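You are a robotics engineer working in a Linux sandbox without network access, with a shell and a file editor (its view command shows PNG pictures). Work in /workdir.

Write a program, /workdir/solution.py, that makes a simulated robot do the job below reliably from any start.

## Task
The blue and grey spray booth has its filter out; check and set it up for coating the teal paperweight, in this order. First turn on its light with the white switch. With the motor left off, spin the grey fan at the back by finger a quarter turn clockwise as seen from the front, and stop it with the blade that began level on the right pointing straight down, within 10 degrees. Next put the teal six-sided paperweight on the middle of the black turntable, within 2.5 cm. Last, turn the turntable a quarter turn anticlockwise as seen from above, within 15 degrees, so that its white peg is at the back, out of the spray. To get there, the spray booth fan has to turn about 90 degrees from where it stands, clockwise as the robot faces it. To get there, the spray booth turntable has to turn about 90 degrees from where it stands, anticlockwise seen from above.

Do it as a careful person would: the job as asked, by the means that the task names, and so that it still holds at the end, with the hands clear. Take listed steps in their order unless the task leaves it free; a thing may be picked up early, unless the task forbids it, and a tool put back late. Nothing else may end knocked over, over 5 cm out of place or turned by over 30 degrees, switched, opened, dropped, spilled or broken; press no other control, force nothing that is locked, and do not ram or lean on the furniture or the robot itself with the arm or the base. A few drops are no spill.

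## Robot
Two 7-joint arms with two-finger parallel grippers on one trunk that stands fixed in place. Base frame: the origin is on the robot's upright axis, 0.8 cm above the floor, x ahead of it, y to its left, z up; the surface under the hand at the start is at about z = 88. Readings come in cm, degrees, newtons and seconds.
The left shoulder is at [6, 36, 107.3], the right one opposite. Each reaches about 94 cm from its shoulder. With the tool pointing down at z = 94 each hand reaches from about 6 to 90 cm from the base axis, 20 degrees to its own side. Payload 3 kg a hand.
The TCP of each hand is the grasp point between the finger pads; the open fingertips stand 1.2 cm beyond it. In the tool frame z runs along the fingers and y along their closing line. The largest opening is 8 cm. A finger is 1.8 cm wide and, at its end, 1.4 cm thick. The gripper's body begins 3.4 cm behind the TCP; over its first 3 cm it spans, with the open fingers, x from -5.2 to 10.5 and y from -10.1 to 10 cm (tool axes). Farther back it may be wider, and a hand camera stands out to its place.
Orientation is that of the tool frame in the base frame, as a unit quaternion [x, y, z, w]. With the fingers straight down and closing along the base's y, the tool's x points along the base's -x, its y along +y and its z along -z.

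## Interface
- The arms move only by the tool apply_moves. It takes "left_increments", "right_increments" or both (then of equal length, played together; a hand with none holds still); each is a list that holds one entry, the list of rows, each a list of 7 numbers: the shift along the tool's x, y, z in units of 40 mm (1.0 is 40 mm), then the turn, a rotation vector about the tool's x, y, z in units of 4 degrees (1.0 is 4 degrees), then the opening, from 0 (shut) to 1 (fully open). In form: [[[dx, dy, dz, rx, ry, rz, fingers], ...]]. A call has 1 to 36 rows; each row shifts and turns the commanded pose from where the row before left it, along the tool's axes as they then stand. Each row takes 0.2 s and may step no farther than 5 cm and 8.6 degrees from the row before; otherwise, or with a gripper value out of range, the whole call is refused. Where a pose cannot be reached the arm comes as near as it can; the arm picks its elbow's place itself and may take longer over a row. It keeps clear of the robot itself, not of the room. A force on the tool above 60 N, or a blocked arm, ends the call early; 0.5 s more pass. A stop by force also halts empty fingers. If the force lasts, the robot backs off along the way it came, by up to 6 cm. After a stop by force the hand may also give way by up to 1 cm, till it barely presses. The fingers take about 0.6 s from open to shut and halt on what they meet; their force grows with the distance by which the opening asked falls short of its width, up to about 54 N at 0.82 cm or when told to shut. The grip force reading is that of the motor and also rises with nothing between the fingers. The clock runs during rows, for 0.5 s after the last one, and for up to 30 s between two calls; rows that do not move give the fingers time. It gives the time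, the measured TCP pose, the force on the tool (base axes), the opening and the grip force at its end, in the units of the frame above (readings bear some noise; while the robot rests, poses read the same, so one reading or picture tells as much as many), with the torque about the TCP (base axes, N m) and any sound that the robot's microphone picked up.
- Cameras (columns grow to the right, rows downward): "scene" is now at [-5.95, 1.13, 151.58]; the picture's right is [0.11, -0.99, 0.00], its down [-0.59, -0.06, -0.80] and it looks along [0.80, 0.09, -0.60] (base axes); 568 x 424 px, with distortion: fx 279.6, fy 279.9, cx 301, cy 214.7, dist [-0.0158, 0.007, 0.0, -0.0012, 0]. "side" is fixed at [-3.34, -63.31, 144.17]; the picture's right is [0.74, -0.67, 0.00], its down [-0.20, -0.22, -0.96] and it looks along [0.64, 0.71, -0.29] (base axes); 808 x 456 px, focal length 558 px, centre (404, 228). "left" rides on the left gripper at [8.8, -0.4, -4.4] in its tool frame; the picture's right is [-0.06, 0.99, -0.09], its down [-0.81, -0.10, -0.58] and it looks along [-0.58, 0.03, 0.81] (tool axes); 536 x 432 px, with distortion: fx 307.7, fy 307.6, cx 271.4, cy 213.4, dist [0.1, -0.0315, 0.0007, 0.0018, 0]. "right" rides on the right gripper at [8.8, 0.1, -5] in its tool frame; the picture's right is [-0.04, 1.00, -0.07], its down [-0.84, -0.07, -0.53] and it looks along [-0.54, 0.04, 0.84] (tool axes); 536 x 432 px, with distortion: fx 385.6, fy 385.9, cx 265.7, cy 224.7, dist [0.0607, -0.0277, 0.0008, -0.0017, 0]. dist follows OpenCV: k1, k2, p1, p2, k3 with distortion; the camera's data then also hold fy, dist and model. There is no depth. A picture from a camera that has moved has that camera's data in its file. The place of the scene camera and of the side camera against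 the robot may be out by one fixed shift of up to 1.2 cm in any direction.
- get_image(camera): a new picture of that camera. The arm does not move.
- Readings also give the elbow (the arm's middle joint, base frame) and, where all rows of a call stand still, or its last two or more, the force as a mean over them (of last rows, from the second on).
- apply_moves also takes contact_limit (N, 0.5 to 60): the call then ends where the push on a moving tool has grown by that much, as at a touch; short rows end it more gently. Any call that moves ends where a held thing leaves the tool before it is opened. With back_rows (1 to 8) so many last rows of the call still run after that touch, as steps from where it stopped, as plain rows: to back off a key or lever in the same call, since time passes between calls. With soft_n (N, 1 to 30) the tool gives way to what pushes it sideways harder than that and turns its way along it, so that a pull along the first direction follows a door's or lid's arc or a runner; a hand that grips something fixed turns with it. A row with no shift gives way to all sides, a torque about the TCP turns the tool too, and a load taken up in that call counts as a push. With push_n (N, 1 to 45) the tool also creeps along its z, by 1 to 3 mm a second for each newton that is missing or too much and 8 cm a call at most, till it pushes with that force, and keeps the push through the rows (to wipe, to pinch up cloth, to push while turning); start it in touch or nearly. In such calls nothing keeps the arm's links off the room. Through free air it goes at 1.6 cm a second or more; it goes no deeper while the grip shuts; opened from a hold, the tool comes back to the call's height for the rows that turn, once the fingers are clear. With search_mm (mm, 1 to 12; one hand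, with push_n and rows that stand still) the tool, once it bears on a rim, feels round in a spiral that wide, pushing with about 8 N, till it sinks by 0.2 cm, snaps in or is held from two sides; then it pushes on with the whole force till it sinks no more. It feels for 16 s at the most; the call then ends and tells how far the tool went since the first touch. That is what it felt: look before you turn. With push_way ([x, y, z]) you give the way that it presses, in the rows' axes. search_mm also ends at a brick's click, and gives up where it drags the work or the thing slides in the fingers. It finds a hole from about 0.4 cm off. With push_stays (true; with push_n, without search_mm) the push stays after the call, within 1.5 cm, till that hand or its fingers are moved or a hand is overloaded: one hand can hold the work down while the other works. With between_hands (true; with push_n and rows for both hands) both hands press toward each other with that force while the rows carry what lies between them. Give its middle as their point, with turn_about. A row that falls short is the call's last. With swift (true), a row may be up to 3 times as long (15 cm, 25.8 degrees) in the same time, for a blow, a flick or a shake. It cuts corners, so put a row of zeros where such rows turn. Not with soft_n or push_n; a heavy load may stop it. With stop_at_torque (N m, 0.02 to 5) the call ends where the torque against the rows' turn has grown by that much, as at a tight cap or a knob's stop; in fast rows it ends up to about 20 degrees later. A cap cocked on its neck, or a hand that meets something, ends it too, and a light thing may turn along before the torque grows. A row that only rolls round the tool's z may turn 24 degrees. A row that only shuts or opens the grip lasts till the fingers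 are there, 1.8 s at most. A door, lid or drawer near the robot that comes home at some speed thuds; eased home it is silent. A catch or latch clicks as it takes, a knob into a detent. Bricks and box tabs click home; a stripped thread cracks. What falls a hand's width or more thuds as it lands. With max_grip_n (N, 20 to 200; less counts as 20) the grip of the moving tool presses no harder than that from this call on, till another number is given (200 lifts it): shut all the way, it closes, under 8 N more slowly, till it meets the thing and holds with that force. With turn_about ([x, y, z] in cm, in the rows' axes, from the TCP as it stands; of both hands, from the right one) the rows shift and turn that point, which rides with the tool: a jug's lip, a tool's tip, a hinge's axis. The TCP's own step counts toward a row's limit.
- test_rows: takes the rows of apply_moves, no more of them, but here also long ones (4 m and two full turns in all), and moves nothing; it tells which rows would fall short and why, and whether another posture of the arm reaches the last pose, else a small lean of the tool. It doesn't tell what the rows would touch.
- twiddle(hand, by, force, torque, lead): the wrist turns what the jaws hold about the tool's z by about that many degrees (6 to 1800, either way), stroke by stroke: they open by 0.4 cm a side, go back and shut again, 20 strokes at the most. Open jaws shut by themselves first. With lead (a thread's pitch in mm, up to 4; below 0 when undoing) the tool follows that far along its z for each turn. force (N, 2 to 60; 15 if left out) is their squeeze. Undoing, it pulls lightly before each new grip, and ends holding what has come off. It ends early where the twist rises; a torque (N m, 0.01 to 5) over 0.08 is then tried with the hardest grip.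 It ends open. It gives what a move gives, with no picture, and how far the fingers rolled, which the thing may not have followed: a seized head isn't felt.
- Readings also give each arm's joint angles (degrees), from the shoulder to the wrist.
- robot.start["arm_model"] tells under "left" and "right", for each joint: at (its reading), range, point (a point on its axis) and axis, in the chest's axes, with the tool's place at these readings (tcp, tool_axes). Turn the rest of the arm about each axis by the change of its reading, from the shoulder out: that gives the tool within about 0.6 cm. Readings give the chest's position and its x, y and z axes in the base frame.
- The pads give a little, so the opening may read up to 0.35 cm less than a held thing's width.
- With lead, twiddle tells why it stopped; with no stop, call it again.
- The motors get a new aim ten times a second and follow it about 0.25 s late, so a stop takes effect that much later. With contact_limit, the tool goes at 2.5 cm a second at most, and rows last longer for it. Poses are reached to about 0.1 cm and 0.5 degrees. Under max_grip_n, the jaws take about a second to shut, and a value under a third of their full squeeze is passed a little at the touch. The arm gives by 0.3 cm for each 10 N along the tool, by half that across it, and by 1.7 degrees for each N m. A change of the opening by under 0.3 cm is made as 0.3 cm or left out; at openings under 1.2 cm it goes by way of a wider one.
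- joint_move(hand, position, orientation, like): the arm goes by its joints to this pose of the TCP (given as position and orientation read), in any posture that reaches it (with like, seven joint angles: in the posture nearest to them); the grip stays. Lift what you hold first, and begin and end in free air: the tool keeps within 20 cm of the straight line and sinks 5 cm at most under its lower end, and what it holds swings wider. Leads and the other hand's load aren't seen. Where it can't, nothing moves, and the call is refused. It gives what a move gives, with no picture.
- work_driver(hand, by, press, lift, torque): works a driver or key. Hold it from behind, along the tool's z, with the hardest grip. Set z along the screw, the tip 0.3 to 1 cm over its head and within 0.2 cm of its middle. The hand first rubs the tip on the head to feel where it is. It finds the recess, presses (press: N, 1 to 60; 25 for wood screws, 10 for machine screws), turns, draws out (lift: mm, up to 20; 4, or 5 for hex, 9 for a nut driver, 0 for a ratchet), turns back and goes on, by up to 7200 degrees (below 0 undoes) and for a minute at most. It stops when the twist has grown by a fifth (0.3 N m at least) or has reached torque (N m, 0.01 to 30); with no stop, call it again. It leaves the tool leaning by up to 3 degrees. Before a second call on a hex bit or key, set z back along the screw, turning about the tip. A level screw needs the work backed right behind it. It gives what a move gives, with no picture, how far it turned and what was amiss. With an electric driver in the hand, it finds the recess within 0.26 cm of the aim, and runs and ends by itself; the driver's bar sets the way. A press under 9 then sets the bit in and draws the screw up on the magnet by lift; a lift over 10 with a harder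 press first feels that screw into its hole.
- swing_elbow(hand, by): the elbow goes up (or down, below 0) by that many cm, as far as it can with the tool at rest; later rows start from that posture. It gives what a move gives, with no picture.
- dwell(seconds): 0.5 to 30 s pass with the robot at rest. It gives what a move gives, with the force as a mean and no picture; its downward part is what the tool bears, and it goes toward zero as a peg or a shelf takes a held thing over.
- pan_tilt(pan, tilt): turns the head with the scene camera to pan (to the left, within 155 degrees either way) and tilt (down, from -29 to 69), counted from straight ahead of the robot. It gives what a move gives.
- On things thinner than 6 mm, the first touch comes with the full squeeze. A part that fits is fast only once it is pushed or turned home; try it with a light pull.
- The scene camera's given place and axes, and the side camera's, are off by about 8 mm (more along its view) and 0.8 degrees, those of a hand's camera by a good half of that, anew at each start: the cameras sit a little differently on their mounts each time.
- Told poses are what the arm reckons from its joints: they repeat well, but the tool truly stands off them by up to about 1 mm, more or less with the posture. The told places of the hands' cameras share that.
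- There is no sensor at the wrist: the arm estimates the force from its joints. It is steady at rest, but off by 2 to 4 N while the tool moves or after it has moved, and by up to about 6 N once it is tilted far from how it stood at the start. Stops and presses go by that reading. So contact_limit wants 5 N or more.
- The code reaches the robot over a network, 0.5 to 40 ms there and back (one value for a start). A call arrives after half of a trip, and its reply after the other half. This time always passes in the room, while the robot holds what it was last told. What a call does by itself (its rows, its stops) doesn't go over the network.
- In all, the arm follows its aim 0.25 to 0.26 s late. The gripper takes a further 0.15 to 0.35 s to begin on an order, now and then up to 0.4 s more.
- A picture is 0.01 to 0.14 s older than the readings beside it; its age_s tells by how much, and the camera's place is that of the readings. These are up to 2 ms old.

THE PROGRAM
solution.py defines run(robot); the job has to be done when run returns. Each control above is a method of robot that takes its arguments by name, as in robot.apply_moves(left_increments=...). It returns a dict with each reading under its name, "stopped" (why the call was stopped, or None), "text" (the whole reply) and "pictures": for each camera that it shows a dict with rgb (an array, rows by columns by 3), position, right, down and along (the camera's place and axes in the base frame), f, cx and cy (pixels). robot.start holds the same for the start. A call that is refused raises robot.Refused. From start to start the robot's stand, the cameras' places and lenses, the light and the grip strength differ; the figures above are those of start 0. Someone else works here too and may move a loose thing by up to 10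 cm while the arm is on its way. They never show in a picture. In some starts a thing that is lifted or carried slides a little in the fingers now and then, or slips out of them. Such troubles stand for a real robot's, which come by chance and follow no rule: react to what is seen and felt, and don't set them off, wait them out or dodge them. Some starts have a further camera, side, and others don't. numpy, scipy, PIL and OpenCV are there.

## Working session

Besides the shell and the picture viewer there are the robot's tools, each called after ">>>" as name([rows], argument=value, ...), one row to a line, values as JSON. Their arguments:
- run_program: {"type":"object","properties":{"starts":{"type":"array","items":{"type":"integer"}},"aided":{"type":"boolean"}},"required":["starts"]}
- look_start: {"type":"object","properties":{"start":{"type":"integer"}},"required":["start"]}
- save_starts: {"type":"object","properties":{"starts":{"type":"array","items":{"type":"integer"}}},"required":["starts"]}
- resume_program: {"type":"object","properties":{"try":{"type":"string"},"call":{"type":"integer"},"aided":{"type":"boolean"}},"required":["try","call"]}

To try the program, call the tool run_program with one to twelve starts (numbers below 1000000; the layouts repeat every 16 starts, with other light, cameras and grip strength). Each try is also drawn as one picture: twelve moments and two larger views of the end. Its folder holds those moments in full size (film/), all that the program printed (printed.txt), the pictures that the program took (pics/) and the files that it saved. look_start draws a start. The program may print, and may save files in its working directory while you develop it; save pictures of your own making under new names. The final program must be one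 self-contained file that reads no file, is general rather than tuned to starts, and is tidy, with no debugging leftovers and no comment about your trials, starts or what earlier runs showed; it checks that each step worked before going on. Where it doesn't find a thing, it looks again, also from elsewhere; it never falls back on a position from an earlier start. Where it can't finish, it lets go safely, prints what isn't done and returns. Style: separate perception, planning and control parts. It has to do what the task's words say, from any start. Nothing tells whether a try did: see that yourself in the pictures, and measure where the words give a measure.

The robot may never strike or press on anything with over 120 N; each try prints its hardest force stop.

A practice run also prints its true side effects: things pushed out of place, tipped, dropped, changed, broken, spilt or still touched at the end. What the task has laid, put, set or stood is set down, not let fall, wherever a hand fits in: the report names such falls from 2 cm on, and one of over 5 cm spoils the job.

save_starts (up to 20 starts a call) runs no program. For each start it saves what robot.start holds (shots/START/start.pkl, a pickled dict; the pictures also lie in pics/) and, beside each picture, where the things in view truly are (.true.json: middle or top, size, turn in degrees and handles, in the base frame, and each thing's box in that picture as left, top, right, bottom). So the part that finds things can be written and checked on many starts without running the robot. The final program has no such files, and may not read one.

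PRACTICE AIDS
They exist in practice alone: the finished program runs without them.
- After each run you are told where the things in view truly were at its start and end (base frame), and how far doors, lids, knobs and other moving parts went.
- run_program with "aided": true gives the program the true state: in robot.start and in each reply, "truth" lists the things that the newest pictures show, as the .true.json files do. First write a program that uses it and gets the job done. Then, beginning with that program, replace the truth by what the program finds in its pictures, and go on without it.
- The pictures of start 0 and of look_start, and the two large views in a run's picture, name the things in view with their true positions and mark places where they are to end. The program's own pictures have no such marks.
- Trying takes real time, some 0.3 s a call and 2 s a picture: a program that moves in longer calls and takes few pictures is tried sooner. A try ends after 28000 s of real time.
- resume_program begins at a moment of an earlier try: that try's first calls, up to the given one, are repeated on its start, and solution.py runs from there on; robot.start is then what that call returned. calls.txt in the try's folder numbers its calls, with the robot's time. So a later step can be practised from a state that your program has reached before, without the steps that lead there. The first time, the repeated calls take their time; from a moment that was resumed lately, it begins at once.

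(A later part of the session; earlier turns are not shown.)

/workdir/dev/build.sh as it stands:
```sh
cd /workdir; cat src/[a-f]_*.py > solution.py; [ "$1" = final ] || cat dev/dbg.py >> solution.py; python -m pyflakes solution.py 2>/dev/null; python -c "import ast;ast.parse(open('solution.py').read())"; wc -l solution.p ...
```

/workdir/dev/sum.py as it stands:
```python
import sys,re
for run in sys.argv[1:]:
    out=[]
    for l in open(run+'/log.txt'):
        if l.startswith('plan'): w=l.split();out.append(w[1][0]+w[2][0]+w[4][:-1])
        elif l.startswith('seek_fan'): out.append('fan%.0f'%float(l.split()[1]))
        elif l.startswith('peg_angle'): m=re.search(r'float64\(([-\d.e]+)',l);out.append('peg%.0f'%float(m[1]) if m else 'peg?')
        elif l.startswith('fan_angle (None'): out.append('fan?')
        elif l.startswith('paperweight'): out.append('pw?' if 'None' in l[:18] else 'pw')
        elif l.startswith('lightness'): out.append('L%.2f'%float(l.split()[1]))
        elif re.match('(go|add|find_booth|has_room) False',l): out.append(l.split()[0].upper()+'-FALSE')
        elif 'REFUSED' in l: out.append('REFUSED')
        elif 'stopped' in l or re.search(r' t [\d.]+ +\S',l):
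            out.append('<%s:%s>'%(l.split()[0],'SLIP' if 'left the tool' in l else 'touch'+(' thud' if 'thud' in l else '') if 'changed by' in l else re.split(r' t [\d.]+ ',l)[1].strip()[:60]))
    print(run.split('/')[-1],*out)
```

>>> run_program(starts=[2010,2026,2042,2058,2022,2038,2054,2070,2017,2033,2015,2031])

```text
start 2010: the program ran to its end; ended at 231 s after 129 calls; force stops 0; side effects: none; picture: runs/022_start2010/film.png
truly, at the start (base frame, cm): spray booth light switch middle [48.7, -23.5, 109.6], turned to -0.0 degrees (shut 0.0, open 24.0); spray booth fan middle [74.7, -4.0, 93.5], turned to -0.0 degrees (shut 0.0, open 360.0); dull resin paperweight middle [31.6, -7.8, 78.4], turned 96.0 degrees; top of the spray booth turntable top [53.6, -6.3, 78.6], turned -84.0 degrees; spray booth turntable middle [53.6, -6.4, 78.2], turned to 0.0 degrees (shut 0.0, open 360.0); spray booth fan switch middle [48.2, -19.0, 109.6], turned to -0.0 degrees (shut 0.0, open 24.0); can of clear sealer button middle [46.2, 23.2, 92.3], slid to -0.0 (shut 0.0, open 0.3)
truly, at the end (base frame, cm): spray booth light switch middle [48.7, -23.5, 109.7], turned to 24.0 degrees (shut 0.0, open 24.0); spray booth fan middle [74.7, -4.0, 93.5], turned to 88.6 degrees (shut 0.0, open 360.0); dull resin paperweight middle [53.6, -6.4, 80.5], turned -153.0 degrees; top of the spray booth turntable top [53.6, -6.3, 78.6], turned 4.0 degrees; spray booth turntable middle [53.7, -6.3, 78.2], turned to 87.9 degrees (shut 0.0, open 360.0); travel tumbler middle [70.0, 56.7, 141.4], turned -6.0 degrees; travel tumbler middle [68.0, 67.8, 141.4], turned -9.0 degrees
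truly, parts that move: spray booth light switch turns from 0 (shut) to 24 (open) degrees: -0 at the start, -0 to 24 on the way, 24 at the end; spray booth fan turns from 0 (shut) to 360 (open) degrees: -0 at the start, -0 to 88.6 on the way, 88.6 at the end; spray booth turntable turns from 0 (shut) to 360 (open) degrees: 0 at the start, -1.4 to 88.1 on the way, 87.9 at the end; spray booth fan switch turns from 0 (shut) to 24 (open) degrees: -0 at the start, -0 to -0 on the way, -0 at the end; can of clear sealer button slides from 0 (shut) to 3 (open) mm: -0 at the start, -0 to -0 on the way, -0 at the end; can of gold spray paint button slides from 0 (shut) to 3 (open) mm: -0 at the start, -0 to -0 on the way, -0 at the end; machine counter acrylics drawer slides from 0 (shut) to 368 (open) mm: 0 at the start, 0 to 0 on the way, 0 at the end; mug press clamp slides from 0 (shut) to 19 (open) mm: -0 at the start, -0 to -0 on the way, -0 at the end

start 2026: the program ran to its end; ended at 223 s after 115 calls; force stops 0; side effects: none; picture: runs/022_start2026/film.png
truly, at the start (base frame, cm): spray booth light switch middle [48.7, -23.5, 109.6], turned to -0.0 degrees (shut 0.0, open 24.0); spray booth fan middle [74.7, -4.0, 93.5], turned to -0.0 degrees (shut 0.0, open 360.0); dull resin paperweight middle [31.6, -7.8, 78.4], turned 96.0 degrees; top of the spray booth turntable top [53.6, -6.3, 78.6], turned -84.0 degrees; spray booth turntable middle [53.6, -6.4, 78.2], turned to 0.0 degrees (shut 0.0, open 360.0); spray booth fan switch middle [48.2, -19.0, 109.6], turned to -0.0 degrees (shut 0.0, open 24.0); can of clear sealer button middle [46.2, 23.2, 92.3], slid to -0.0 (shut 0.0, open 0.3); can of gold spray paint button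 middle [29.9, 19.8, 92.3], slid to -0.0 (shut 0.0, open 0.3)
truly, at the end (base frame, cm): spray booth light switch middle [48.7, -23.5, 109.7], turned to 24.0 degrees (shut 0.0, open 24.0); spray booth fan middle [74.7, -4.0, 93.5], turned to 90.8 degrees (shut 0.0, open 360.0); dull resin paperweight middle [53.7, -6.4, 80.5], turned -153.0 degrees; top of the spray booth turntable top [53.6, -6.3, 78.6], turned 5.0 degrees; spray booth turntable middle [53.7, -6.3, 78.2], turned to 89.1 degrees (shut 0.0, open 360.0); travel tumbler middle [70.0, 56.7, 141.4], turned -6.0 degrees
truly, parts that move: spray booth light switch turns from 0 (shut) to 24 (open) degrees: -0 at the start, -0 to 24 on the way, 24 at the end; spray booth fan turns from 0 (shut) to 360 (open) degrees: -0 at the start, -0 to 90.8 on the way, 90.8 at the end; spray booth turntable turns from 0 (shut) to 360 (open) degrees: 0 at the start, 0 to 89.7 on the way, 89.1 at the end; spray booth fan switch turns from 0 (shut) to 24 (open) degrees: -0 at the start, -0 to -0 on the way, -0 at the end; can of clear sealer button slides from 0 (shut) to 3 (open) mm: -0 at the start, -0 to -0 on the way, -0 at the end; can of gold spray paint button slides from 0 (shut) to 3 (open) mm: -0 at the start, -0 to -0 on the way, -0 at the end; machine counter acrylics drawer slides from 0 (shut) to 368 (open) mm: 0 at the start, 0 to 0 on the way, 0 at the end; mug press clamp slides from 0 (shut) to 19 (open) mm: -0 at the start, -0 to -0 on the way, -0 at the end

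start 2042: the program ran to its end; ended at 210 s after 109 calls; force stops 0; side effects: none; picture: runs/022_start2042/film.png
truly, at the start (base frame, cm): spray booth light switch middle [48.7, -23.5, 109.6], turned to -0.0 degrees (shut 0.0, open 24.0); spray booth fan middle [74.7, -4.0, 93.5], turned to -0.0 degrees (shut 0.0, open 360.0); dull resin paperweight middle [31.6, -7.8, 78.4], turned 96.0 degrees; top of the spray booth turntable top [53.6, -6.3, 78.6], turned -84.0 degrees; spray booth turntable middle [53.6, -6.4, 78.2], turned to 0.0 degrees (shut 0.0, open 360.0); spray booth fan switch middle [48.2, -19.0, 109.6], turned to -0.0 degrees (shut 0.0, open 24.0); can of clear sealer button middle [46.2, 23.2, 92.3], slid to -0.0 (shut 0.0, open 0.3); can of gold spray paint button middle [29.9, 19.8, 92.3], slid to -0.0 (shut 0.0, open 0.3)
truly, at the end (base frame, cm): spray booth light switch middle [48.7, -23.5, 109.7], turned to 24.0 degrees (shut 0.0, open 24.0); spray booth fan middle [74.7, -4.0, 93.5], turned to 88.6 degrees (shut 0.0, open 360.0); dull resin paperweight middle [53.7, -6.3, 80.5], turned -150.0 degrees; top of the spray booth turntable top [53.6, -6.3, 78.6], turned 5.0 degrees; spray booth turntable middle [53.7, -6.3, 78.2], turned to 89.1 degrees (shut 0.0, open 360.0); travel tumbler middle [70.0, 56.7, 141.4], turned -6.0 degrees; travel tumbler middle [68.0, 67.8, 141.4], turned -9.0 degrees
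truly, parts that move: spray booth light switch turns from 0 (shut) to 24 (open) degrees: -0 at the start, -0 to 24 on the way, 24 at the end; spray booth fan turns from 0 (shut) to 360 (open) degrees: -0 at the start, -0 to 88.6 on the way, 88.6 at the end; spray booth turntable turns from 0 (shut) to 360 (open) degrees: 0 at the start, -0.4 to 89.1 on the way, 89.1 at the end; spray booth fan switch turns from 0 (shut) to 24 (open) degrees: -0 at the start, -0 to -0 on the way, -0 at the end; can of clear sealer button slides from 0 (shut) to 3 (open) mm: -0 at the start, -0 to -0 on the way, -0 at the end; can of gold spray paint button slides from 0 (shut) to 3 (open) mm: -0 at the start, -0 to -0 on the way, -0 at the end; machine counter acrylics drawer slides from 0 (shut) to 368 (open) mm: 0 at the start, 0 to 0 on the way, 0 at the end; machine counter clay drawer slides from 0 (shut) to 368 (open) mm: 0 at the start, 0 to 0 on the way, 0 at the end

start 2058: the program ran to its end; ended at 252 s after 137 calls; force stops 0; side effects: none; picture: runs/022_start2058/film.png
truly, at the start (base frame, cm): spray booth light switch middle [48.7, -23.5, 109.6], turned to -0.0 degrees (shut 0.0, open 24.0); spray booth fan middle [74.7, -4.0, 93.5], turned to -0.0 degrees (shut 0.0, open 360.0); dull resin paperweight middle [31.6, -7.8, 78.4], turned 96.0 degrees; top of the spray booth turntable top [53.6, -6.3, 78.6], turned -84.0 degrees; spray booth turntable middle [53.6, -6.4, 78.2], turned to 0.0 degrees (shut 0.0, open 360.0); spray booth fan switch middle [48.2, -19.0, 109.6], turned to -0.0 degrees (shut 0.0, open 24.0); can of clear sealer button middle [46.3, 23.2, 92.3], slid to -0.0 (shut 0.0, open 0.3); can of gold spray paint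 button middle [29.9, 19.8, 92.3], slid to -0.0 (shut 0.0, open 0.3)
truly, at the end (base frame, cm): spray booth light switch middle [48.7, -23.5, 109.7], turned to 24.0 degrees (shut 0.0, open 24.0); spray booth fan middle [74.7, -4.0, 93.5], turned to 91.0 degrees (shut 0.0, open 360.0); dull resin paperweight middle [53.7, -6.3, 80.5], turned -147.0 degrees; top of the spray booth turntable top [53.6, -6.3, 78.6], turned 7.0 degrees; spray booth turntable middle [53.7, -6.3, 78.2], turned to 90.9 degrees (shut 0.0, open 360.0); travel tumbler middle [70.0, 56.7, 141.4], turned -6.0 degrees; travel tumbler middle [68.0, 67.8, 141.4], turned -9.0 degrees
truly, parts that move: spray booth light switch turns from 0 (shut) to 24 (open) degrees: -0 at the start, -0 to 24 on the way, 24 at the end; spray booth fan turns from 0 (shut) to 360 (open) degrees: -0 at the start, -0 to 91 on the way, 91 at the end; spray booth turntable turns from 0 (shut) to 360 (open) degrees: 0 at the start, -1.9 to 90.9 on the way, 90.9 at the end; spray booth fan switch turns from 0 (shut) to 24 (open) degrees: -0 at the start, -0 to -0 on the way, -0 at the end; can of clear sealer button slides from 0 (shut) to 3 (open) mm: -0 at the start, -0 to -0 on the way, -0 at the end; can of gold spray paint button slides from 0 (shut) to 3 (open) mm: -0 at the start, -0 to -0 on the way, -0 at the end; machine counter acrylics drawer slides from 0 (shut) to 368 (open) mm: 0 at the start, 0 to 0 on the way, 0 at the end; mug press clamp slides from 0 (shut) to 19 (open) mm: -0 at the start, -0 to -0 on the way, -0 at the end

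start 2022: the program ran to its end; ended at 265 s after 145 calls; force stops 0; side effects: none; picture: runs/022_start2022/film.png
truly, at the start (base frame, cm): spray booth light switch middle [48.7, -31.9, 108.9], turned to -0.0 degrees (shut 0.0, open 24.0); spray booth fan middle [74.5, -12.0, 92.8], turned to -0.0 degrees (shut 0.0, open 360.0); dull resin paperweight middle [31.3, -16.4, 78.0], turned 97.0 degrees; top of the spray booth turntable top [53.4, -14.6, 78.0], turned -83.0 degrees; spray booth turntable middle [53.4, -14.7, 77.6], turned to 0.0 degrees (shut 0.0, open 360.0); spray booth fan switch middle [48.1, -27.4, 108.9], turned to -0.0 degrees (shut 0.0, open 24.0); roll of masking tape middle [77.5, 7.2, 155.5], turned -83.0 degrees; can of gold spray paint button middle [29.7, 10.9, 91.6], slid to -0.0 (shut 0.0, open 0.3)
truly, at the end (base frame, cm): spray booth light switch middle [48.7, -31.9, 109.0], turned to 24.0 degrees (shut 0.0, open 24.0); spray booth fan middle [74.5, -12.0, 92.8], turned to 89.5 degrees (shut 0.0, open 360.0); dull resin paperweight middle [53.4, -14.7, 80.1], turned -138.0 degrees; top of the spray booth turntable top [53.4, -14.6, 78.0], turned 5.0 degrees; spray booth turntable middle [53.5, -14.6, 77.6], turned to 88.2 degrees (shut 0.0, open 360.0); travel tumbler middle [69.1, 49.0, 140.7], turned -6.0 degrees; travel tumbler middle [67.0, 60.1, 140.7], turned -8.0 degrees; travel tumbler middle [67.0, 68.9, 140.7], turned -168.0 degrees; gift box middle [66.9, 63.9, 162.9], turned -87.0 degrees
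truly, parts that move: spray booth light switch turns from 0 (shut) to 24 (open) degrees: -0 at the start, -0 to 24 on the way, 24 at the end; spray booth fan turns from 0 (shut) to 360 (open) degrees: -0 at the start, -0 to 89.5 on the way, 89.5 at the end; spray booth turntable turns from 0 (shut) to 360 (open) degrees: 0 at the start, -0.3 to 88.2 on the way, 88.2 at the end; spray booth fan switch turns from 0 (shut) to 24 (open) degrees: -0 at the start, -0 to -0 on the way, -0 at the end; can of gold spray paint button slides from 0 (shut) to 3 (open) mm: -0 at the start, -0 to -0 on the way, -0 at the end; can of clear sealer button slides from 0 (shut) to 3 (open) mm: -0 at the start, -0 to -0 on the way, -0 at the end; machine counter acrylics drawer slides from 0 (shut) to 370 (open) mm: 0 at the start, 0 to 0 on the way, 0 at the end; mug press clamp slides from 0 (shut) to 19 (open) mm: -0 at the start, -0 to -0 on the way, -0 at the end

start 2038: the program ran to its end; ended at 271 s after 151 calls; force stops 0; side effects: none; picture: runs/022_start2038/film.png
truly, at the start (base frame, cm): spray booth light switch middle [48.7, -31.9, 108.9], turned to -0.0 degrees (shut 0.0, open 24.0); spray booth fan middle [74.6, -12.0, 92.8], turned to -0.0 degrees (shut 0.0, open 360.0); dull resin paperweight middle [31.3, -16.4, 78.0], turned 97.0 degrees; top of the spray booth turntable top [53.4, -14.6, 78.0], turned -83.0 degrees; spray booth turntable middle [53.4, -14.7, 77.6], turned to 0.0 degrees (shut 0.0, open 360.0); spray booth fan switch middle [48.1, -27.4, 108.9], turned to -0.0 degrees (shut 0.0, open 24.0); can of clear sealer button middle [42.6, 18.0, 91.6], slid to -0.0 (shut 0.0, open 0.3); can of gold spray paint button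 middle [29.7, 10.9, 91.6], slid to -0.0 (shut 0.0, open 0.3); spray booth plug middle [79.0, 19.3, 92.0], turned -83.0 degrees
truly, at the end (base frame, cm): spray booth light switch middle [48.7, -31.9, 109.0], turned to 24.0 degrees (shut 0.0, open 24.0); spray booth fan middle [74.6, -12.0, 92.8], turned to 88.4 degrees (shut 0.0, open 360.0); dull resin paperweight middle [53.4, -14.5, 80.1], turned -137.0 degrees; top of the spray booth turntable top [53.4, -14.6, 78.0], turned 4.0 degrees; spray booth turntable middle [53.5, -14.6, 77.6], turned to 87.1 degrees (shut 0.0, open 360.0); travel tumbler middle [69.1, 49.0, 140.7], turned -6.0 degrees; travel tumbler middle [67.0, 60.1, 140.7], turned -8.0 degrees; travel tumbler middle [67.0, 68.9, 140.7], turned -168.0 degrees
truly, parts that move: spray booth light switch turns from 0 (shut) to 24 (open) degrees: -0 at the start, -0 to 24 on the way, 24 at the end; spray booth fan turns from 0 (shut) to 360 (open) degrees: -0 at the start, -0 to 88.4 on the way, 88.4 at the end; spray booth turntable turns from 0 (shut) to 360 (open) degrees: 0 at the start, -0.6 to 87.2 on the way, 87.1 at the end; spray booth fan switch turns from 0 (shut) to 24 (open) degrees: -0 at the start, -0 to -0 on the way, -0 at the end; can of clear sealer button slides from 0 (shut) to 3 (open) mm: -0 at the start, -0 to -0 on the way, -0 at the end; can of gold spray paint button slides from 0 (shut) to 3 (open) mm: -0 at the start, -0 to -0 on the way, -0 at the end; machine counter acrylics drawer slides from 0 (shut) to 370 (open) mm: 0 at the start, 0 to 0 on the way, 0 at the end; mug press clamp slides from 0 (shut) to 19 (open) mm: -0 at the start, -0 to -0 on the way, -0 at the end

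start 2054: the program ran to its end; ended at 245 s after 131 calls; force stops 0; side effects: none; picture: runs/022_start2054/film.png
truly, at the start (base frame, cm): spray booth light switch middle [48.7, -31.9, 108.9], turned to -0.0 degrees (shut 0.0, open 24.0); spray booth fan middle [74.5, -12.0, 92.8], turned to -0.0 degrees (shut 0.0, open 360.0); dull resin paperweight middle [31.3, -16.4, 78.0], turned 97.0 degrees; top of the spray booth turntable top [53.4, -14.6, 78.0], turned -83.0 degrees; spray booth turntable middle [53.4, -14.7, 77.6], turned to 0.0 degrees (shut 0.0, open 360.0); spray booth fan switch middle [48.1, -27.4, 108.9], turned to -0.0 degrees (shut 0.0, open 24.0); can of clear sealer button middle [42.6, 18.0, 91.6], slid to -0.0 (shut 0.0, open 0.3); can of gold spray paint button middle [29.7, 10.9, 91.6], slid to -0.0 (shut 0.0, open 0.3)
truly, at the end (base frame, cm): spray booth light switch middle [48.7, -31.9, 109.0], turned to 24.0 degrees (shut 0.0, open 24.0); spray booth fan middle [74.5, -12.0, 92.8], turned to 87.5 degrees (shut 0.0, open 360.0); dull resin paperweight middle [53.5, -14.6, 80.1], turned -138.0 degrees; top of the spray booth turntable top [53.4, -14.6, 78.0], turned 5.0 degrees; spray booth turntable middle [53.5, -14.6, 77.6], turned to 87.6 degrees (shut 0.0, open 360.0); travel tumbler middle [69.1, 49.0, 140.7], turned -6.0 degrees; travel tumbler middle [67.0, 60.1, 140.7], turned -8.0 degrees; travel tumbler middle [67.0, 68.9, 140.7], turned -168.0 degrees; gift box middle [66.9, 63.9, 162.9], turned -87.0 degrees
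truly, parts that move: spray booth light switch turns from 0 (shut) to 24 (open) degrees: -0 at the start, -0 to 24 on the way, 24 at the end; spray booth fan turns from 0 (shut) to 360 (open) degrees: -0 at the start, -0 to 87.5 on the way, 87.5 at the end; spray booth turntable turns from 0 (shut) to 360 (open) degrees: 0 at the start, -0.4 to 87.7 on the way, 87.6 at the end; spray booth fan switch turns from 0 (shut) to 24 (open) degrees: -0 at the start, -0 to -0 on the way, -0 at the end; can of clear sealer button slides from 0 (shut) to 3 (open) mm: -0 at the start, -0 to -0 on the way, -0 at the end; can of gold spray paint button slides from 0 (shut) to 3 (open) mm: -0 at the start, -0 to -0 on the way, -0 at the end; mug press clamp slides from 0 (shut) to 19 (open) mm: -0 at the start, -0 to -0 on the way, -0 at the end; machine counter acrylics drawer slides from 0 (shut) to 370 (open) mm: 0 at the start, 0 to 0 on the way, 0 at the end

start 2070: the program ran to its end; ended at 257 s after 139 calls; force stops 0; side effects: none; picture: runs/022_start2070/film.png
truly, at the start (base frame, cm): spray booth light switch middle [48.7, -31.9, 108.9], turned to -0.0 degrees (shut 0.0, open 24.0); spray booth fan middle [74.6, -12.0, 92.8], turned to -0.0 degrees (shut 0.0, open 360.0); dull resin paperweight middle [31.3, -16.4, 78.0], turned 97.0 degrees; top of the spray booth turntable top [53.4, -14.6, 78.0], turned -83.0 degrees; spray booth turntable middle [53.4, -14.7, 77.6], turned to 0.0 degrees (shut 0.0, open 360.0); spray booth fan switch middle [48.1, -27.4, 108.9], turned to -0.0 degrees (shut 0.0, open 24.0); can of gold spray paint button middle [29.7, 10.9, 91.6], slid to -0.0 (shut 0.0, open 0.3)
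truly, at the end (base frame, cm): spray booth light switch middle [48.7, -31.9, 109.0], turned to 24.0 degrees (shut 0.0, open 24.0); spray booth fan middle [74.6, -12.0, 92.8], turned to 88.4 degrees (shut 0.0, open 360.0); dull resin paperweight middle [53.4, -14.6, 80.1], turned -134.0 degrees; top of the spray booth turntable top [53.4, -14.6, 78.0], turned 4.0 degrees; spray booth turntable middle [53.5, -14.6, 77.6], turned to 87.3 degrees (shut 0.0, open 360.0); travel tumbler middle [69.1, 49.0, 140.7], turned -6.0 degrees; travel tumbler middle [67.0, 60.1, 140.7], turned -8.0 degrees; travel tumbler middle [67.0, 68.9, 140.7], turned -168.0 degrees
truly, parts that move: spray booth light switch turns from 0 (shut) to 24 (open) degrees: -0 at the start, -0 to 24 on the way, 24 at the end; spray booth fan turns from 0 (shut) to 360 (open) degrees: -0 at the start, -0 to 88.4 on the way, 88.4 at the end; spray booth turntable turns from 0 (shut) to 360 (open) degrees: 0 at the start, 0 to 87.3 on the way, 87.3 at the end; spray booth fan switch turns from 0 (shut) to 24 (open) degrees: -0 at the start, -0 to -0 on the way, -0 at the end; can of gold spray paint button slides from 0 (shut) to 3 (open) mm: -0 at the start, -0 to -0 on the way, -0 at the end; can of clear sealer button slides from 0 (shut) to 3 (open) mm: -0 at the start, -0 to -0 on the way, -0 at the end; machine counter acrylics drawer slides from 0 (shut) to 370 (open) mm: 0 at the start, 0 to 0 on the way, 0 at the end; mug press clamp slides from 0 (shut) to 19 (open) mm: -0 at the start, -0 to -0 on the way, -0 at the end

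start 2017: the program ran to its end; ended at 233 s after 125 calls; force stops 0; side effects: none; picture: runs/022_start2017/film.png
truly, at the start (base frame, cm): spray booth light switch middle [47.8, -25.1, 114.3], turned to -0.0 degrees (shut 0.0, open 24.0); spray booth fan middle [77.3, -10.7, 97.6], turned to 0.0 degrees (shut 0.0, open 360.0); dull resin paperweight middle [33.9, -6.2, 82.1], turned 85.0 degrees; top of the spray booth turntable top [56.0, -8.9, 82.1], turned -95.0 degrees; spray booth turntable middle [56.0, -9.0, 81.7], turned to 0.0 degrees (shut 0.0, open 360.0); spray booth fan switch middle [48.2, -20.4, 114.3], turned to -0.0 degrees (shut 0.0, open 24.0); can of gold spray paint button middle [39.3, 21.7, 96.3], slid to -0.0 (shut 0.0, open 0.3); can of clear sealer button middle [53.8, 17.2, 96.3], slid to -0.0 (shut 0.0, open 0.3)
truly, at the end (base frame, cm): spray booth light switch middle [47.8, -25.1, 114.5], turned to 24.0 degrees (shut 0.0, open 24.0); spray booth fan middle [77.3, -10.7, 97.6], turned to 90.0 degrees (shut 0.0, open 360.0); dull resin paperweight middle [56.0, -8.9, 84.3], turned 175.0 degrees; top of the spray booth turntable top [56.0, -8.9, 82.1], turned -5.0 degrees; spray booth turntable middle [56.1, -8.9, 81.7], turned to 89.5 degrees (shut 0.0, open 360.0); spray booth fan switch middle [48.2, -20.4, 114.3], turned to -0.0 degrees (shut 0.0, open 24.0)
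truly, parts that move: spray booth light switch turns from 0 (shut) to 24 (open) degrees: -0 at the start, -0 to 24 on the way, 24 at the end; spray booth fan turns from 0 (shut) to 360 (open) degrees: 0 at the start, 0 to 90 on the way, 90 at the end; spray booth turntable turns from 0 (shut) to 360 (open) degrees: 0 at the start, 0 to 89.8 on the way, 89.5 at the end; spray booth fan switch turns from 0 (shut) to 24 (open) degrees: -0 at the start, -0 to -0 on the way, -0 at the end; can of gold spray paint button slides from 0 (shut) to 3 (open) mm: -0 at the start, -0 to -0 on the way, -0 at the end; can of clear sealer button slides from 0 (shut) to 3 (open) mm: -0 at the start, -0 to -0 on the way, -0 at the end; machine counter acrylics drawer slides from 0 (shut) to 372 (open) mm: 0 at the start, 0 to 0 on the way, 0 at the end; mug press clamp slides from 0 (shut) to 19 (open) mm: -0 at the start, -0 to -0 on the way, -0 at the end

start 2033: the program ran to its end; ended at 225 s after 119 calls; force stops 0; side effects: none; picture: runs/022_start2033/film.png
truly, at the start (base frame, cm): spray booth light switch middle [47.8, -25.0, 114.3], turned to -0.0 degrees (shut 0.0, open 24.0); spray booth fan middle [77.3, -10.7, 97.6], turned to 0.0 degrees (shut 0.0, open 360.0); dull resin paperweight middle [33.9, -6.2, 82.1], turned 85.0 degrees; top of the spray booth turntable top [56.0, -8.9, 82.1], turned -95.0 degrees; spray booth turntable middle [56.0, -9.0, 81.7], turned to 0.0 degrees (shut 0.0, open 360.0); spray booth fan switch middle [48.2, -20.4, 114.3], turned to -0.0 degrees (shut 0.0, open 24.0); can of clear sealer button middle [53.8, 17.2, 96.3], slid to -0.0 (shut 0.0, open 0.3); can of gold spray paint button middle [39.3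, 21.7, 96.3], slid to -0.0 (shut 0.0, open 0.3)
truly, at the end (base frame, cm): spray booth light switch middle [47.8, -25.0, 114.5], turned to 24.0 degrees (shut 0.0, open 24.0); spray booth fan middle [77.3, -10.7, 97.6], turned to 89.0 degrees (shut 0.0, open 360.0); dull resin paperweight middle [55.9, -9.0, 84.3], turned 173.0 degrees; top of the spray booth turntable top [56.0, -8.9, 82.1], turned -8.0 degrees; spray booth turntable middle [56.1, -8.9, 81.7], turned to 86.6 degrees (shut 0.0, open 360.0); spray booth fan switch middle [48.2, -20.4, 114.3], turned to -0.0 degrees (shut 0.0, open 24.0)
truly, parts that move: spray booth light switch turns from 0 (shut) to 24 (open) degrees: -0 at the start, -0 to 24 on the way, 24 at the end; spray booth fan turns from 0 (shut) to 360 (open) degrees: 0 at the start, 0 to 89 on the way, 89 at the end; spray booth turntable turns from 0 (shut) to 360 (open) degrees: 0 at the start, 0 to 87 on the way, 86.6 at the end; spray booth fan switch turns from 0 (shut) to 24 (open) degrees: -0 at the start, -0 to -0 on the way, -0 at the end; can of clear sealer button slides from 0 (shut) to 3 (open) mm: -0 at the start, -0 to -0 on the way, -0 at the end; can of gold spray paint button slides from 0 (shut) to 3 (open) mm: -0 at the start, -0 to -0 on the way, -0 at the end; machine counter acrylics drawer slides from 0 (shut) to 372 (open) mm: 0 at the start, 0 to 0 on the way, 0 at the end; mug press clamp slides from 0 (shut) to 19 (open) mm: -0 at the start, -0 to -0 on the way, -0 at the end

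start 2015: the program ran to its end; ended at 192 s after 100 calls; force stops 0; side effects: none; picture: runs/022_start2015/film.png
truly, at the start (base frame, cm): spray booth light switch middle [49.8, -13.9, 118.0], turned to -0.0 degrees (shut 0.0, open 24.0); spray booth fan middle [77.7, 5.5, 100.7], turned to 0.0 degrees (shut 0.0, open 360.0); dull resin paperweight middle [32.4, 3.2, 84.5], turned 94.0 degrees; top of the spray booth turntable top [55.6, 3.9, 84.7], turned -86.0 degrees; spray booth turntable middle [55.6, 3.8, 84.2], turned to 0.0 degrees (shut 0.0, open 360.0); spray booth fan switch middle [49.4, -9.1, 118.0], turned to -0.0 degrees (shut 0.0, open 24.0); can of clear sealer button middle [46.8, 35.6, 99.4], slid to -0.0 (shut 0.0, open 0.3); can of gold spray paint button middle [33.9, 32.4, 99.4], slid to -0.0 (shut 0.0, open 0.3)
truly, at the end (base frame, cm): spray booth light switch middle [49.8, -13.9, 118.2], turned to 24.0 degrees (shut 0.0, open 24.0); spray booth fan middle [77.7, 5.5, 100.7], turned to 88.8 degrees (shut 0.0, open 360.0); dull resin paperweight middle [55.5, 3.8, 86.8], turned 173.0 degrees; top of the spray booth turntable top [55.6, 3.9, 84.7], turned 4.0 degrees; spray booth turntable middle [55.7, 3.9, 84.2], turned to 89.4 degrees (shut 0.0, open 360.0)
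truly, parts that move: spray booth light switch turns from 0 (shut) to 24 (open) degrees: -0 at the start, -0 to 24 on the way, 24 at the end; spray booth fan turns from 0 (shut) to 360 (open) degrees: 0 at the start, 0 to 88.8 on the way, 88.8 at the end; spray booth turntable turns from 0 (shut) to 360 (open) degrees: 0 at the start, 0 to 89.4 on the way, 89.4 at the end; spray booth fan switch turns from 0 (shut) to 24 (open) degrees: -0 at the start, -0 to -0 on the way, -0 at the end; can of clear sealer button slides from 0 (shut) to 3 (open) mm: -0 at the start, -0 to -0 on the way, -0 at the end; can of gold spray paint button slides from 0 (shut) to 3 (open) mm: -0 at the start, -0 to -0 on the way, -0 at the end; machine counter acrylics drawer slides from 0 (shut) to 385 (open) mm: 0 at the start, 0 to 0 on the way, 0 at the end; mug press clamp slides from 0 (shut) to 20 (open) mm: -0 at the start, -0 to -0 on the way, -0 at the end

start 2031: the program ran to its end; ended at 194 s after 101 calls; force stops 0; side effects: none; picture: runs/022_start2031/film.png
truly, at the start (base frame, cm): spray booth light switch middle [49.8, -13.9, 118.0], turned to -0.0 degrees (shut 0.0, open 24.0); spray booth fan middle [77.7, 5.5, 100.7], turned to 0.0 degrees (shut 0.0, open 360.0); dull resin paperweight middle [32.4, 3.2, 84.5], turned 94.0 degrees; top of the spray booth turntable top [55.6, 3.9, 84.7], turned -86.0 degrees; spray booth turntable middle [55.6, 3.8, 84.2], turned to 0.0 degrees (shut 0.0, open 360.0); spray booth fan switch middle [49.4, -9.1, 118.0], turned to -0.0 degrees (shut 0.0, open 24.0); can of clear sealer button middle [46.8, 35.6, 99.4], slid to -0.0 (shut 0.0, open 0.3); can of gold spray paint button middle [33.9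, 32.4, 99.4], slid to -0.0 (shut 0.0, open 0.3)
truly, at the end (base frame, cm): spray booth light switch middle [49.8, -13.9, 118.2], turned to 24.0 degrees (shut 0.0, open 24.0); spray booth fan middle [77.7, 5.5, 100.7], turned to 90.9 degrees (shut 0.0, open 360.0); dull resin paperweight middle [55.5, 3.9, 86.8], turned 176.0 degrees; top of the spray booth turntable top [55.6, 3.9, 84.7], turned 4.0 degrees; spray booth turntable middle [55.7, 3.9, 84.2], turned to 89.8 degrees (shut 0.0, open 360.0)
truly, parts that move: spray booth light switch turns from 0 (shut) to 24 (open) degrees: -0 at the start, -0 to 24 on the way, 24 at the end; spray booth fan turns from 0 (shut) to 360 (open) degrees: 0 at the start, 0 to 90.9 on the way, 90.9 at the end; spray booth turntable turns from 0 (shut) to 360 (open) degrees: 0 at the start, 0 to 89.9 on the way, 89.8 at the end; spray booth fan switch turns from 0 (shut) to 24 (open) degrees: -0 at the start, -0 to -0 on the way, -0 at the end; can of clear sealer button slides from 0 (shut) to 3 (open) mm: -0 at the start, -0 to -0 on the way, -0 at the end; can of gold spray paint button slides from 0 (shut) to 3 (open) mm: -0 at the start, -0 to -0 on the way, -0 at the end; machine counter acrylics drawer slides from 0 (shut) to 385 (open) mm: 0 at the start, 0 to 0 on the way, 0 at the end; mug press clamp slides from 0 (shut) to 20 (open) mm: -0 at the start, -0 to -0 on the way, -0 at the end
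```

```bash
cd /workdir && python dev/sum.py runs/022_*; grep -H "^size_up" runs/022_*/log.txt | awk 'NR%2==1' | cut -c1-120; grep -H " mv " runs/022_*/log.txt | python -c "
import sys,re,ast
import numpy as np
for l in sys.stdin:
    F=np.array(ast.literal_eval(re.search(r'F (\[.*?\])',l)[1]))
    if np.linalg.norm(F)>7.5: print(l[:170].strip())
"
```

```text
022_start2010 Vl7.0 Vr3.5 Vr4.0 Pr2.0 <40:touch> L0.54 L0.08 fan0 Sr0.5 Sl0.8 fan-46 Sl0.7 Sr0.4 fan-89 pw? Vl4.0 pw peg? Vl4.0 peg-88 Cl1.4 Cr1.6 pw pw <107:touch> pw peg-90 Dr1.8 <116:touch> pw peg-2
022_start2015 Vl6.7 Vr4.0 Vr4.0 Pr2.0 <36:touch> L0.41 L0.02 fan-0 Sr1.1 fan-44 Sr1.2 fan-89 pw? Vr4.0 pw peg-89 Cr2.0 pw pw <82:touch> pw peg-87 Dr1.7 <90:touch> pw peg-1
022_start2017 Vl6.8 Vr3.9 Vr4.0 Pr2.0 <38:touch> L0.43 L-0.01 fan-0 Sr0.7 Sl0.8 fan-44 Sr0.6 Sl0.9 fan-90 pw? Vl4.0 pw peg? Vl4.0 peg-90 Cl2.0 pw pw <105:touch> pw peg-90 Dl1.8 <113:touch> pw peg-1
022_start2022 Vl6.4 Vr2.3 Vr4.0 Pr2.0 <44:touch> L0.42 L-0.10 fan-0 Sr0.3 Sl0.7 fan-45 Sl0.8 Sr0.2 fan-89 pw? Vl4.0 pw peg? Vl4.0 peg-89 Cl1.1 Cr1.8 pw pw pw Cr1.9 pw pw <125:touch> pw peg-90 Dr1.8 <133:touch> pw peg-1
022_start2026 Vl6.5 Vr3.1 Vr4.0 Pr2.0 <41:touch> L0.39 L0.01 fan-0 Sr0.4 Sl0.9 fan-46 Sl0.8 Sr0.6 fan-91 pw? Vl4.0 pw peg-89 Cl1.4 Cr1.5 pw pw <94:touch> pw peg-88 Dl1.8 <103:touch> pw peg-0
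022_start2031 Vl6.6 Vr4.0 Vr4.0 Pr2.0 <37:touch> L0.39 L-0.00 fan0 Sr1.1 fan-44 Sr1.0 Sl0.8 fan-91 pw? Vr4.0 pw peg-90 Cr2.0 pw pw <82:touch> pw peg-89 Dr1.8 <91:touch> pw peg-0
022_start2033 Vl6.7 Vr3.9 Vr4.0 Pr2.0 <36:touch> L0.01 L0.00 <40:touch> L0.41 L0.00 fan-0 Sr0.8 Sl1.0 fan-48 Sl1.0 Sr0.7 fan-89 pw? Vl4.0 pw peg? Vl4.0 peg-88 Cl2.0 pw pw <99:touch> pw peg-88 Dl1.9 <107:touch> pw peg-3
022_start2038 Vl6.7 Vr2.3 REFUSED Vr4.0 Pr2.0 <46:touch> L-0.01 L-0.02 <50:touch> L0.48 L-0.02 fan0 Sr0.4 Sl0.5 fan-44 Sl0.6 Sr0.2 fan-88 pw? Vl4.0 pw peg? Vl4.0 peg-90 Cl1.0 Cr1.8 pw pw pw Cr2.0 pw pw <130:touch> pw peg-91 Dr1.9 <139:touch> pw peg-4
022_start2042 Vl6.6 Vr3.1 Vr4.0 Pr2.0 <41:touch> L0.55 L0.07 fan0 Sr0.6 Sl0.6 fan-43 Sr0.6 Sl0.7 fan-89 pw? Vr4.0 pw peg-90 Cr1.7 pw pw <87:touch> pw peg-89 Dr1.8 <97:touch> pw peg-0
022_start2054 Vl6.4 Vr2.2 Vr4.0 Pr2.0 <43:touch> L0.31 L-0.11 fan-0 Sr0.3 Sl0.7 fan-46 Sl0.8 Sr0.2 fan-88 pw? Vl4.0 pw peg? Vl4.0 peg-90 Cl1.0 Cr1.6 pw pw <111:touch> pw peg-89 Dr1.8 <119:touch> pw peg-2
022_start2058 Vl6.7 Vr3.1 Vr4.0 Pr2.0 <40:touch> L0.49 L0.06 fan-0 Sr0.6 Sl0.8 fan-49 Sr0.4 Sl0.7 fan-91 pw? Vl4.0 pw peg? Vl4.0 peg-89 Cl1.4 Cr1.7 pw pw <116:touch> pw peg-92 Dr1.7 <125:touch> pw peg2
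022_start2070 Vl5.9 Vr2.3 Vr4.0 Pr2.0 <46:touch> L0.51 L-0.00 fan-0 Sr0.3 Sl0.7 fan-49 Sl0.7 Sr0.1 fan-89 pw? Vl4.0 pw peg? Vl4.0 peg-90 Cl1.0 Cr1.8 pw pw <119:touch> pw peg-90 Dr1.8 <128:touch> pw peg-3
runs/022_start2010/log.txt:size_up None tt [57.18 -5.86 73.94] sw [ 52.08 -24.55 107.54] fan [79.86 -3.27 89.99] [6.526,
runs/022_start2015/log.txt:size_up None tt [55.56  4.11 84.49] sw [ 49.76 -14.01 118.47] fan [ 77.97   5.71 100.72] [4.0
runs/022_start2017/log.txt:size_up None tt [55.91 -9.05 81.98] sw [ 47.72 -25.37 114.62] fan [ 77.42 -10.86  97.57] [-4.
runs/022_start2022/log.txt:size_up None tt [ 53.37 -14.19  77.58] sw [ 48.85 -31.73 108.89] fan [ 74.54 -11.48  92.53] [
runs/022_start2026/log.txt:size_up None tt [53.64 -6.61 78.07] sw [ 48.88 -24.14 109.88] fan [74.88 -4.18 93.26] [6.512,
runs/022_start2031/log.txt:size_up None tt [55.05  4.24 85.23] sw [ 49.51 -13.45 118.51] fan [ 76.87   5.93 101.13] [4.4
runs/022_start2033/log.txt:size_up None tt [55.59 -8.53 82.33] sw [ 47.44 -24.78 114.84] fan [ 76.97 -10.33  97.86] [-4.
runs/022_start2038/log.txt:size_up None tt [ 54.31 -13.92  76.86] sw [ 49.67 -31.59 108.36] fan [ 75.72 -11.25  91.91] [
runs/022_start2042/log.txt:size_up None tt [53.8  -5.82 77.91] sw [ 48.93 -23.03 109.05] fan [74.82 -3.59 92.79] [6.064,
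runs/022_start2054/log.txt:size_up None tt [ 53.22 -14.89  78.04] sw [ 48.54 -32.16 109.16] fan [ 74.15 -12.47  92.91] [
runs/022_start2058/log.txt:size_up None tt [54.03 -6.59 77.73] sw [ 49.18 -23.93 109.28] fan [75.18 -4.29 92.8 ] [6.206,
runs/022_start2070/log.txt:size_up None tt [ 54.17 -14.47  76.38] sw [ 49.44 -32.17 108.37] fan [ 75.64 -11.9   91.66] [
runs/022_start2010/log.txt:    117 mv right [48.6, -11.47, 80.09] [  30.   21.    3.  142. -146.   38.  -13.] F [-2.8, 1.0, 8.4] op 0.0 t 217.7
runs/022_start2015/log.txt:    91 mv right [50.09, -1.35, 86.09] [  29.   19.   11.  133. -130.   32.  -30.] F [0.5, 2.4, 8.4] op 0.0 t 179.8
runs/022_start2017/log.txt:    114 mv left [50.58, -14.1, 83.58] [ 44.  40.  14. 105. -88.  55. -46.] F [0.3, -0.8, 8.9] op 0.0 t 220.1
runs/022_start2022/log.txt:    134 mv right [47.68, -19.05, 79.49] [  -1.   20.   23.  147. -146.   35.  -21.] F [-1.2, 2.1, 7.3] op 0.0 t 251.8
runs/022_start2026/log.txt:    104 mv left [49.58, -12.6, 80.15] [ 51.  49.  10.  90. -59.  70. -42.] F [-1.0, -1.1, 8.4] op 0.0 t 210.2
runs/022_start2031/log.txt:    92 mv right [50.37, -1.66, 86.13] [  14.   21.   26.  134. -132.   36.  -34.] F [-0.4, 3.8, 7.4] op 0.07 t 183.3
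runs/022_start2033/log.txt:    108 mv left [50.71, -14.18, 83.62] [ 40.  41.  19. 102. -79.  56. -51.] F [-2.8, 1.1, 7.6] op 0.0 t 213.2
runs/022_start2038/log.txt:    140 mv right [47.88, -19.13, 79.49] [  -5.   20.   27.  147. -141.   36.  -24.] F [-2.3, -0.5, 8.7] op 0.0 t 258.4
runs/022_start2042/log.txt:    98 mv right [48.71, -11.54, 80.06] [  24.   21.    8.  142. -150.   38.  -14.] F [4.8, 2.7, 7.1] op 0.0 t 198.3
runs/022_start2054/log.txt:    120 mv right [48.02, -19.28, 79.49] [  -5.   20.   26.  147. -147.   35.  -22.] F [3.3, 3.0, 10.4] op 0.0 t 231.0
runs/022_start2058/log.txt:    126 mv right [47.96, -10.67, 80.11] [  40.   21.   -5.  139. -118.   29.  -25.] F [-1.6, -1.2, 7.3] op 0.0 t 238.5
runs/022_start2070/log.txt:    129 mv right [47.81, -18.91, 79.5] [ -16.   22.   36.  148. -144.   38.  -27.] F [2.5, 2.3, 7.7] op 0.0 t 244.2
```

```bash
cd /workdir && sh dev/build.sh final && cp solution.py solution_final_023.py && rm -rf src_023 && cp -r src src_023 && awk 'length>120' solution.py | wc -l && grep -n "open(\|pickle\|log(\|truth" solution.py; diff solution_final_020.py solution.py
```

```text
1391 solution.py
0
299:    red, green, blue = np.moveaxis(np.log(np.add(colours, 10.0)), -1, 0)
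42a43,47
> def even_part(whole, longest):
>     """One of the fewest equal parts of a whole that are no longer than longest."""
>     return whole / max(1, np.ceil(abs(whole) / longest))
> 
> 
144a150,153
> def peg_foot(angle):
>     return PEG_ORBIT * cos(angle), PEG_ORBIT * sin(angle), 0
> 
> 
166a176,179
>     def proportions(self, points):
>         """Base-frame points in the booth's proportions."""
>         return self.offsets(points) / self.scale
> 
181c194
<         x, y, _ = np.moveaxis(self.offsets(points) / self.scale, -1, 0)
---
>         x, y, _ = np.moveaxis(self.proportions(points), -1, 0)
695c708
<             boxes[name] = booth.offsets(foot)[:, None] + [[-radius, radius], [-radius, radius], [-5, height]]
---
>             boxes[name] = (booth.scale * foot)[:, None] + [[-radius, radius], [-radius, radius], [-5, height]]
1114a1128,1132
> # Till they are measured, the paperweight may be anywhere before the booth, the peg anywhere about a quarter turn
> # short of its goal, and the roof higher than it seems.
> UNMEASURED = {"paperweight": ((LIP - 8, 0, BENCH), 14, 6),
>               "peg": ((0, -PEG_ORBIT, 0), 3, PEG_HEIGHT),
>               "high roof": ((FASCIA + SIDE, 0, ROOF), SIDE + 2, 3)}
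1123c1141
<         self.loose = {}  # name: (foot, radius, height) of things to keep clear of
---
>         self.loose = dict(UNMEASURED)  # things to keep clear of: foot (in the booth's proportions), radius, height
1216c1234
<         self.loose["peg"] = self.sight.booth.on_table(angle, PEG_ORBIT), 1, PEG_HEIGHT
---
>         self.loose["peg"] = peg_foot(angle), 1, PEG_HEIGHT
1222c1240,1241
<         self.loose["paperweight"] = self.weight.foot, 0.6 * self.weight.width, max(self.weight.size)
---
>         foot = self.sight.booth.proportions(self.weight.foot)
>         self.loose["paperweight"] = foot, 0.6 * self.weight.width, max(self.weight.size)
1242,1246d1260
<         # Till they are measured, the paperweight may be anywhere before the booth, the peg anywhere on the
<         # turntable, and the roof higher than it seems.
<         self.loose = {"paperweight": (sight.booth.place([LIP - 8, 0, BENCH]), 14, 6),
<                       "peg": (sight.booth.origin, TABLE_RADIUS, PEG_HEIGHT),
<                       "high roof": (sight.booth.place([FASCIA + SIDE, 0, ROOF]), SIDE + 2, 3)}
1282c1296
<             if abs(FAN_GOAL - angle) <= (3.5 if stroke < 4 else 7):
---
>             if abs(FAN_GOAL - angle) <= (5 if stroke < 4 else 7):
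1291,1292c1305
<         left = FAN_GOAL - angle
<         motion, choice = self.begin(*(Stroking(self.sight.booth, angle, left / np.ceil(abs(left) / longest))
---
>         motion, choice = self.begin(*(Stroking(self.sight.booth, angle, even_part(FAN_GOAL - angle, longest))
1341c1354
<         for push, tolerance in ((8, 5), (8, 5), (14, 5), (20, 8), (26, 11), (26, 11)):
---
>         for push, tolerance in ((8, 5), (8, 5), (14, 5), (14, 8), (20, 8), (26, 11), (26, 11)):
1351,1354c1364,1368
<         booth = self.sight.booth
<         for i, on_the_way in enumerate(np.linspace(angle, PEG_GOAL, 5)):
<             self.loose[f"peg's way {i}"] = booth.on_table(on_the_way, PEG_ORBIT), 1.5, PEG_HEIGHT
<         motion, choice = self.begin(Dragging(booth, PEG_GOAL - angle))
---
>         """Drag the peg toward its goal; only part of the way where the hand has no room for all of it."""
>         for i, on_the_way in enumerate(np.linspace(angle, PEG_GOAL, 6)):
>             self.loose[f"peg's way {i}"] = peg_foot(on_the_way), 1.5, PEG_HEIGHT
>         motion, choice = self.begin(*(Dragging(self.sight.booth, even_part(PEG_GOAL - angle, longest))
>                                       for longest in (100, 50, 25)))
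```

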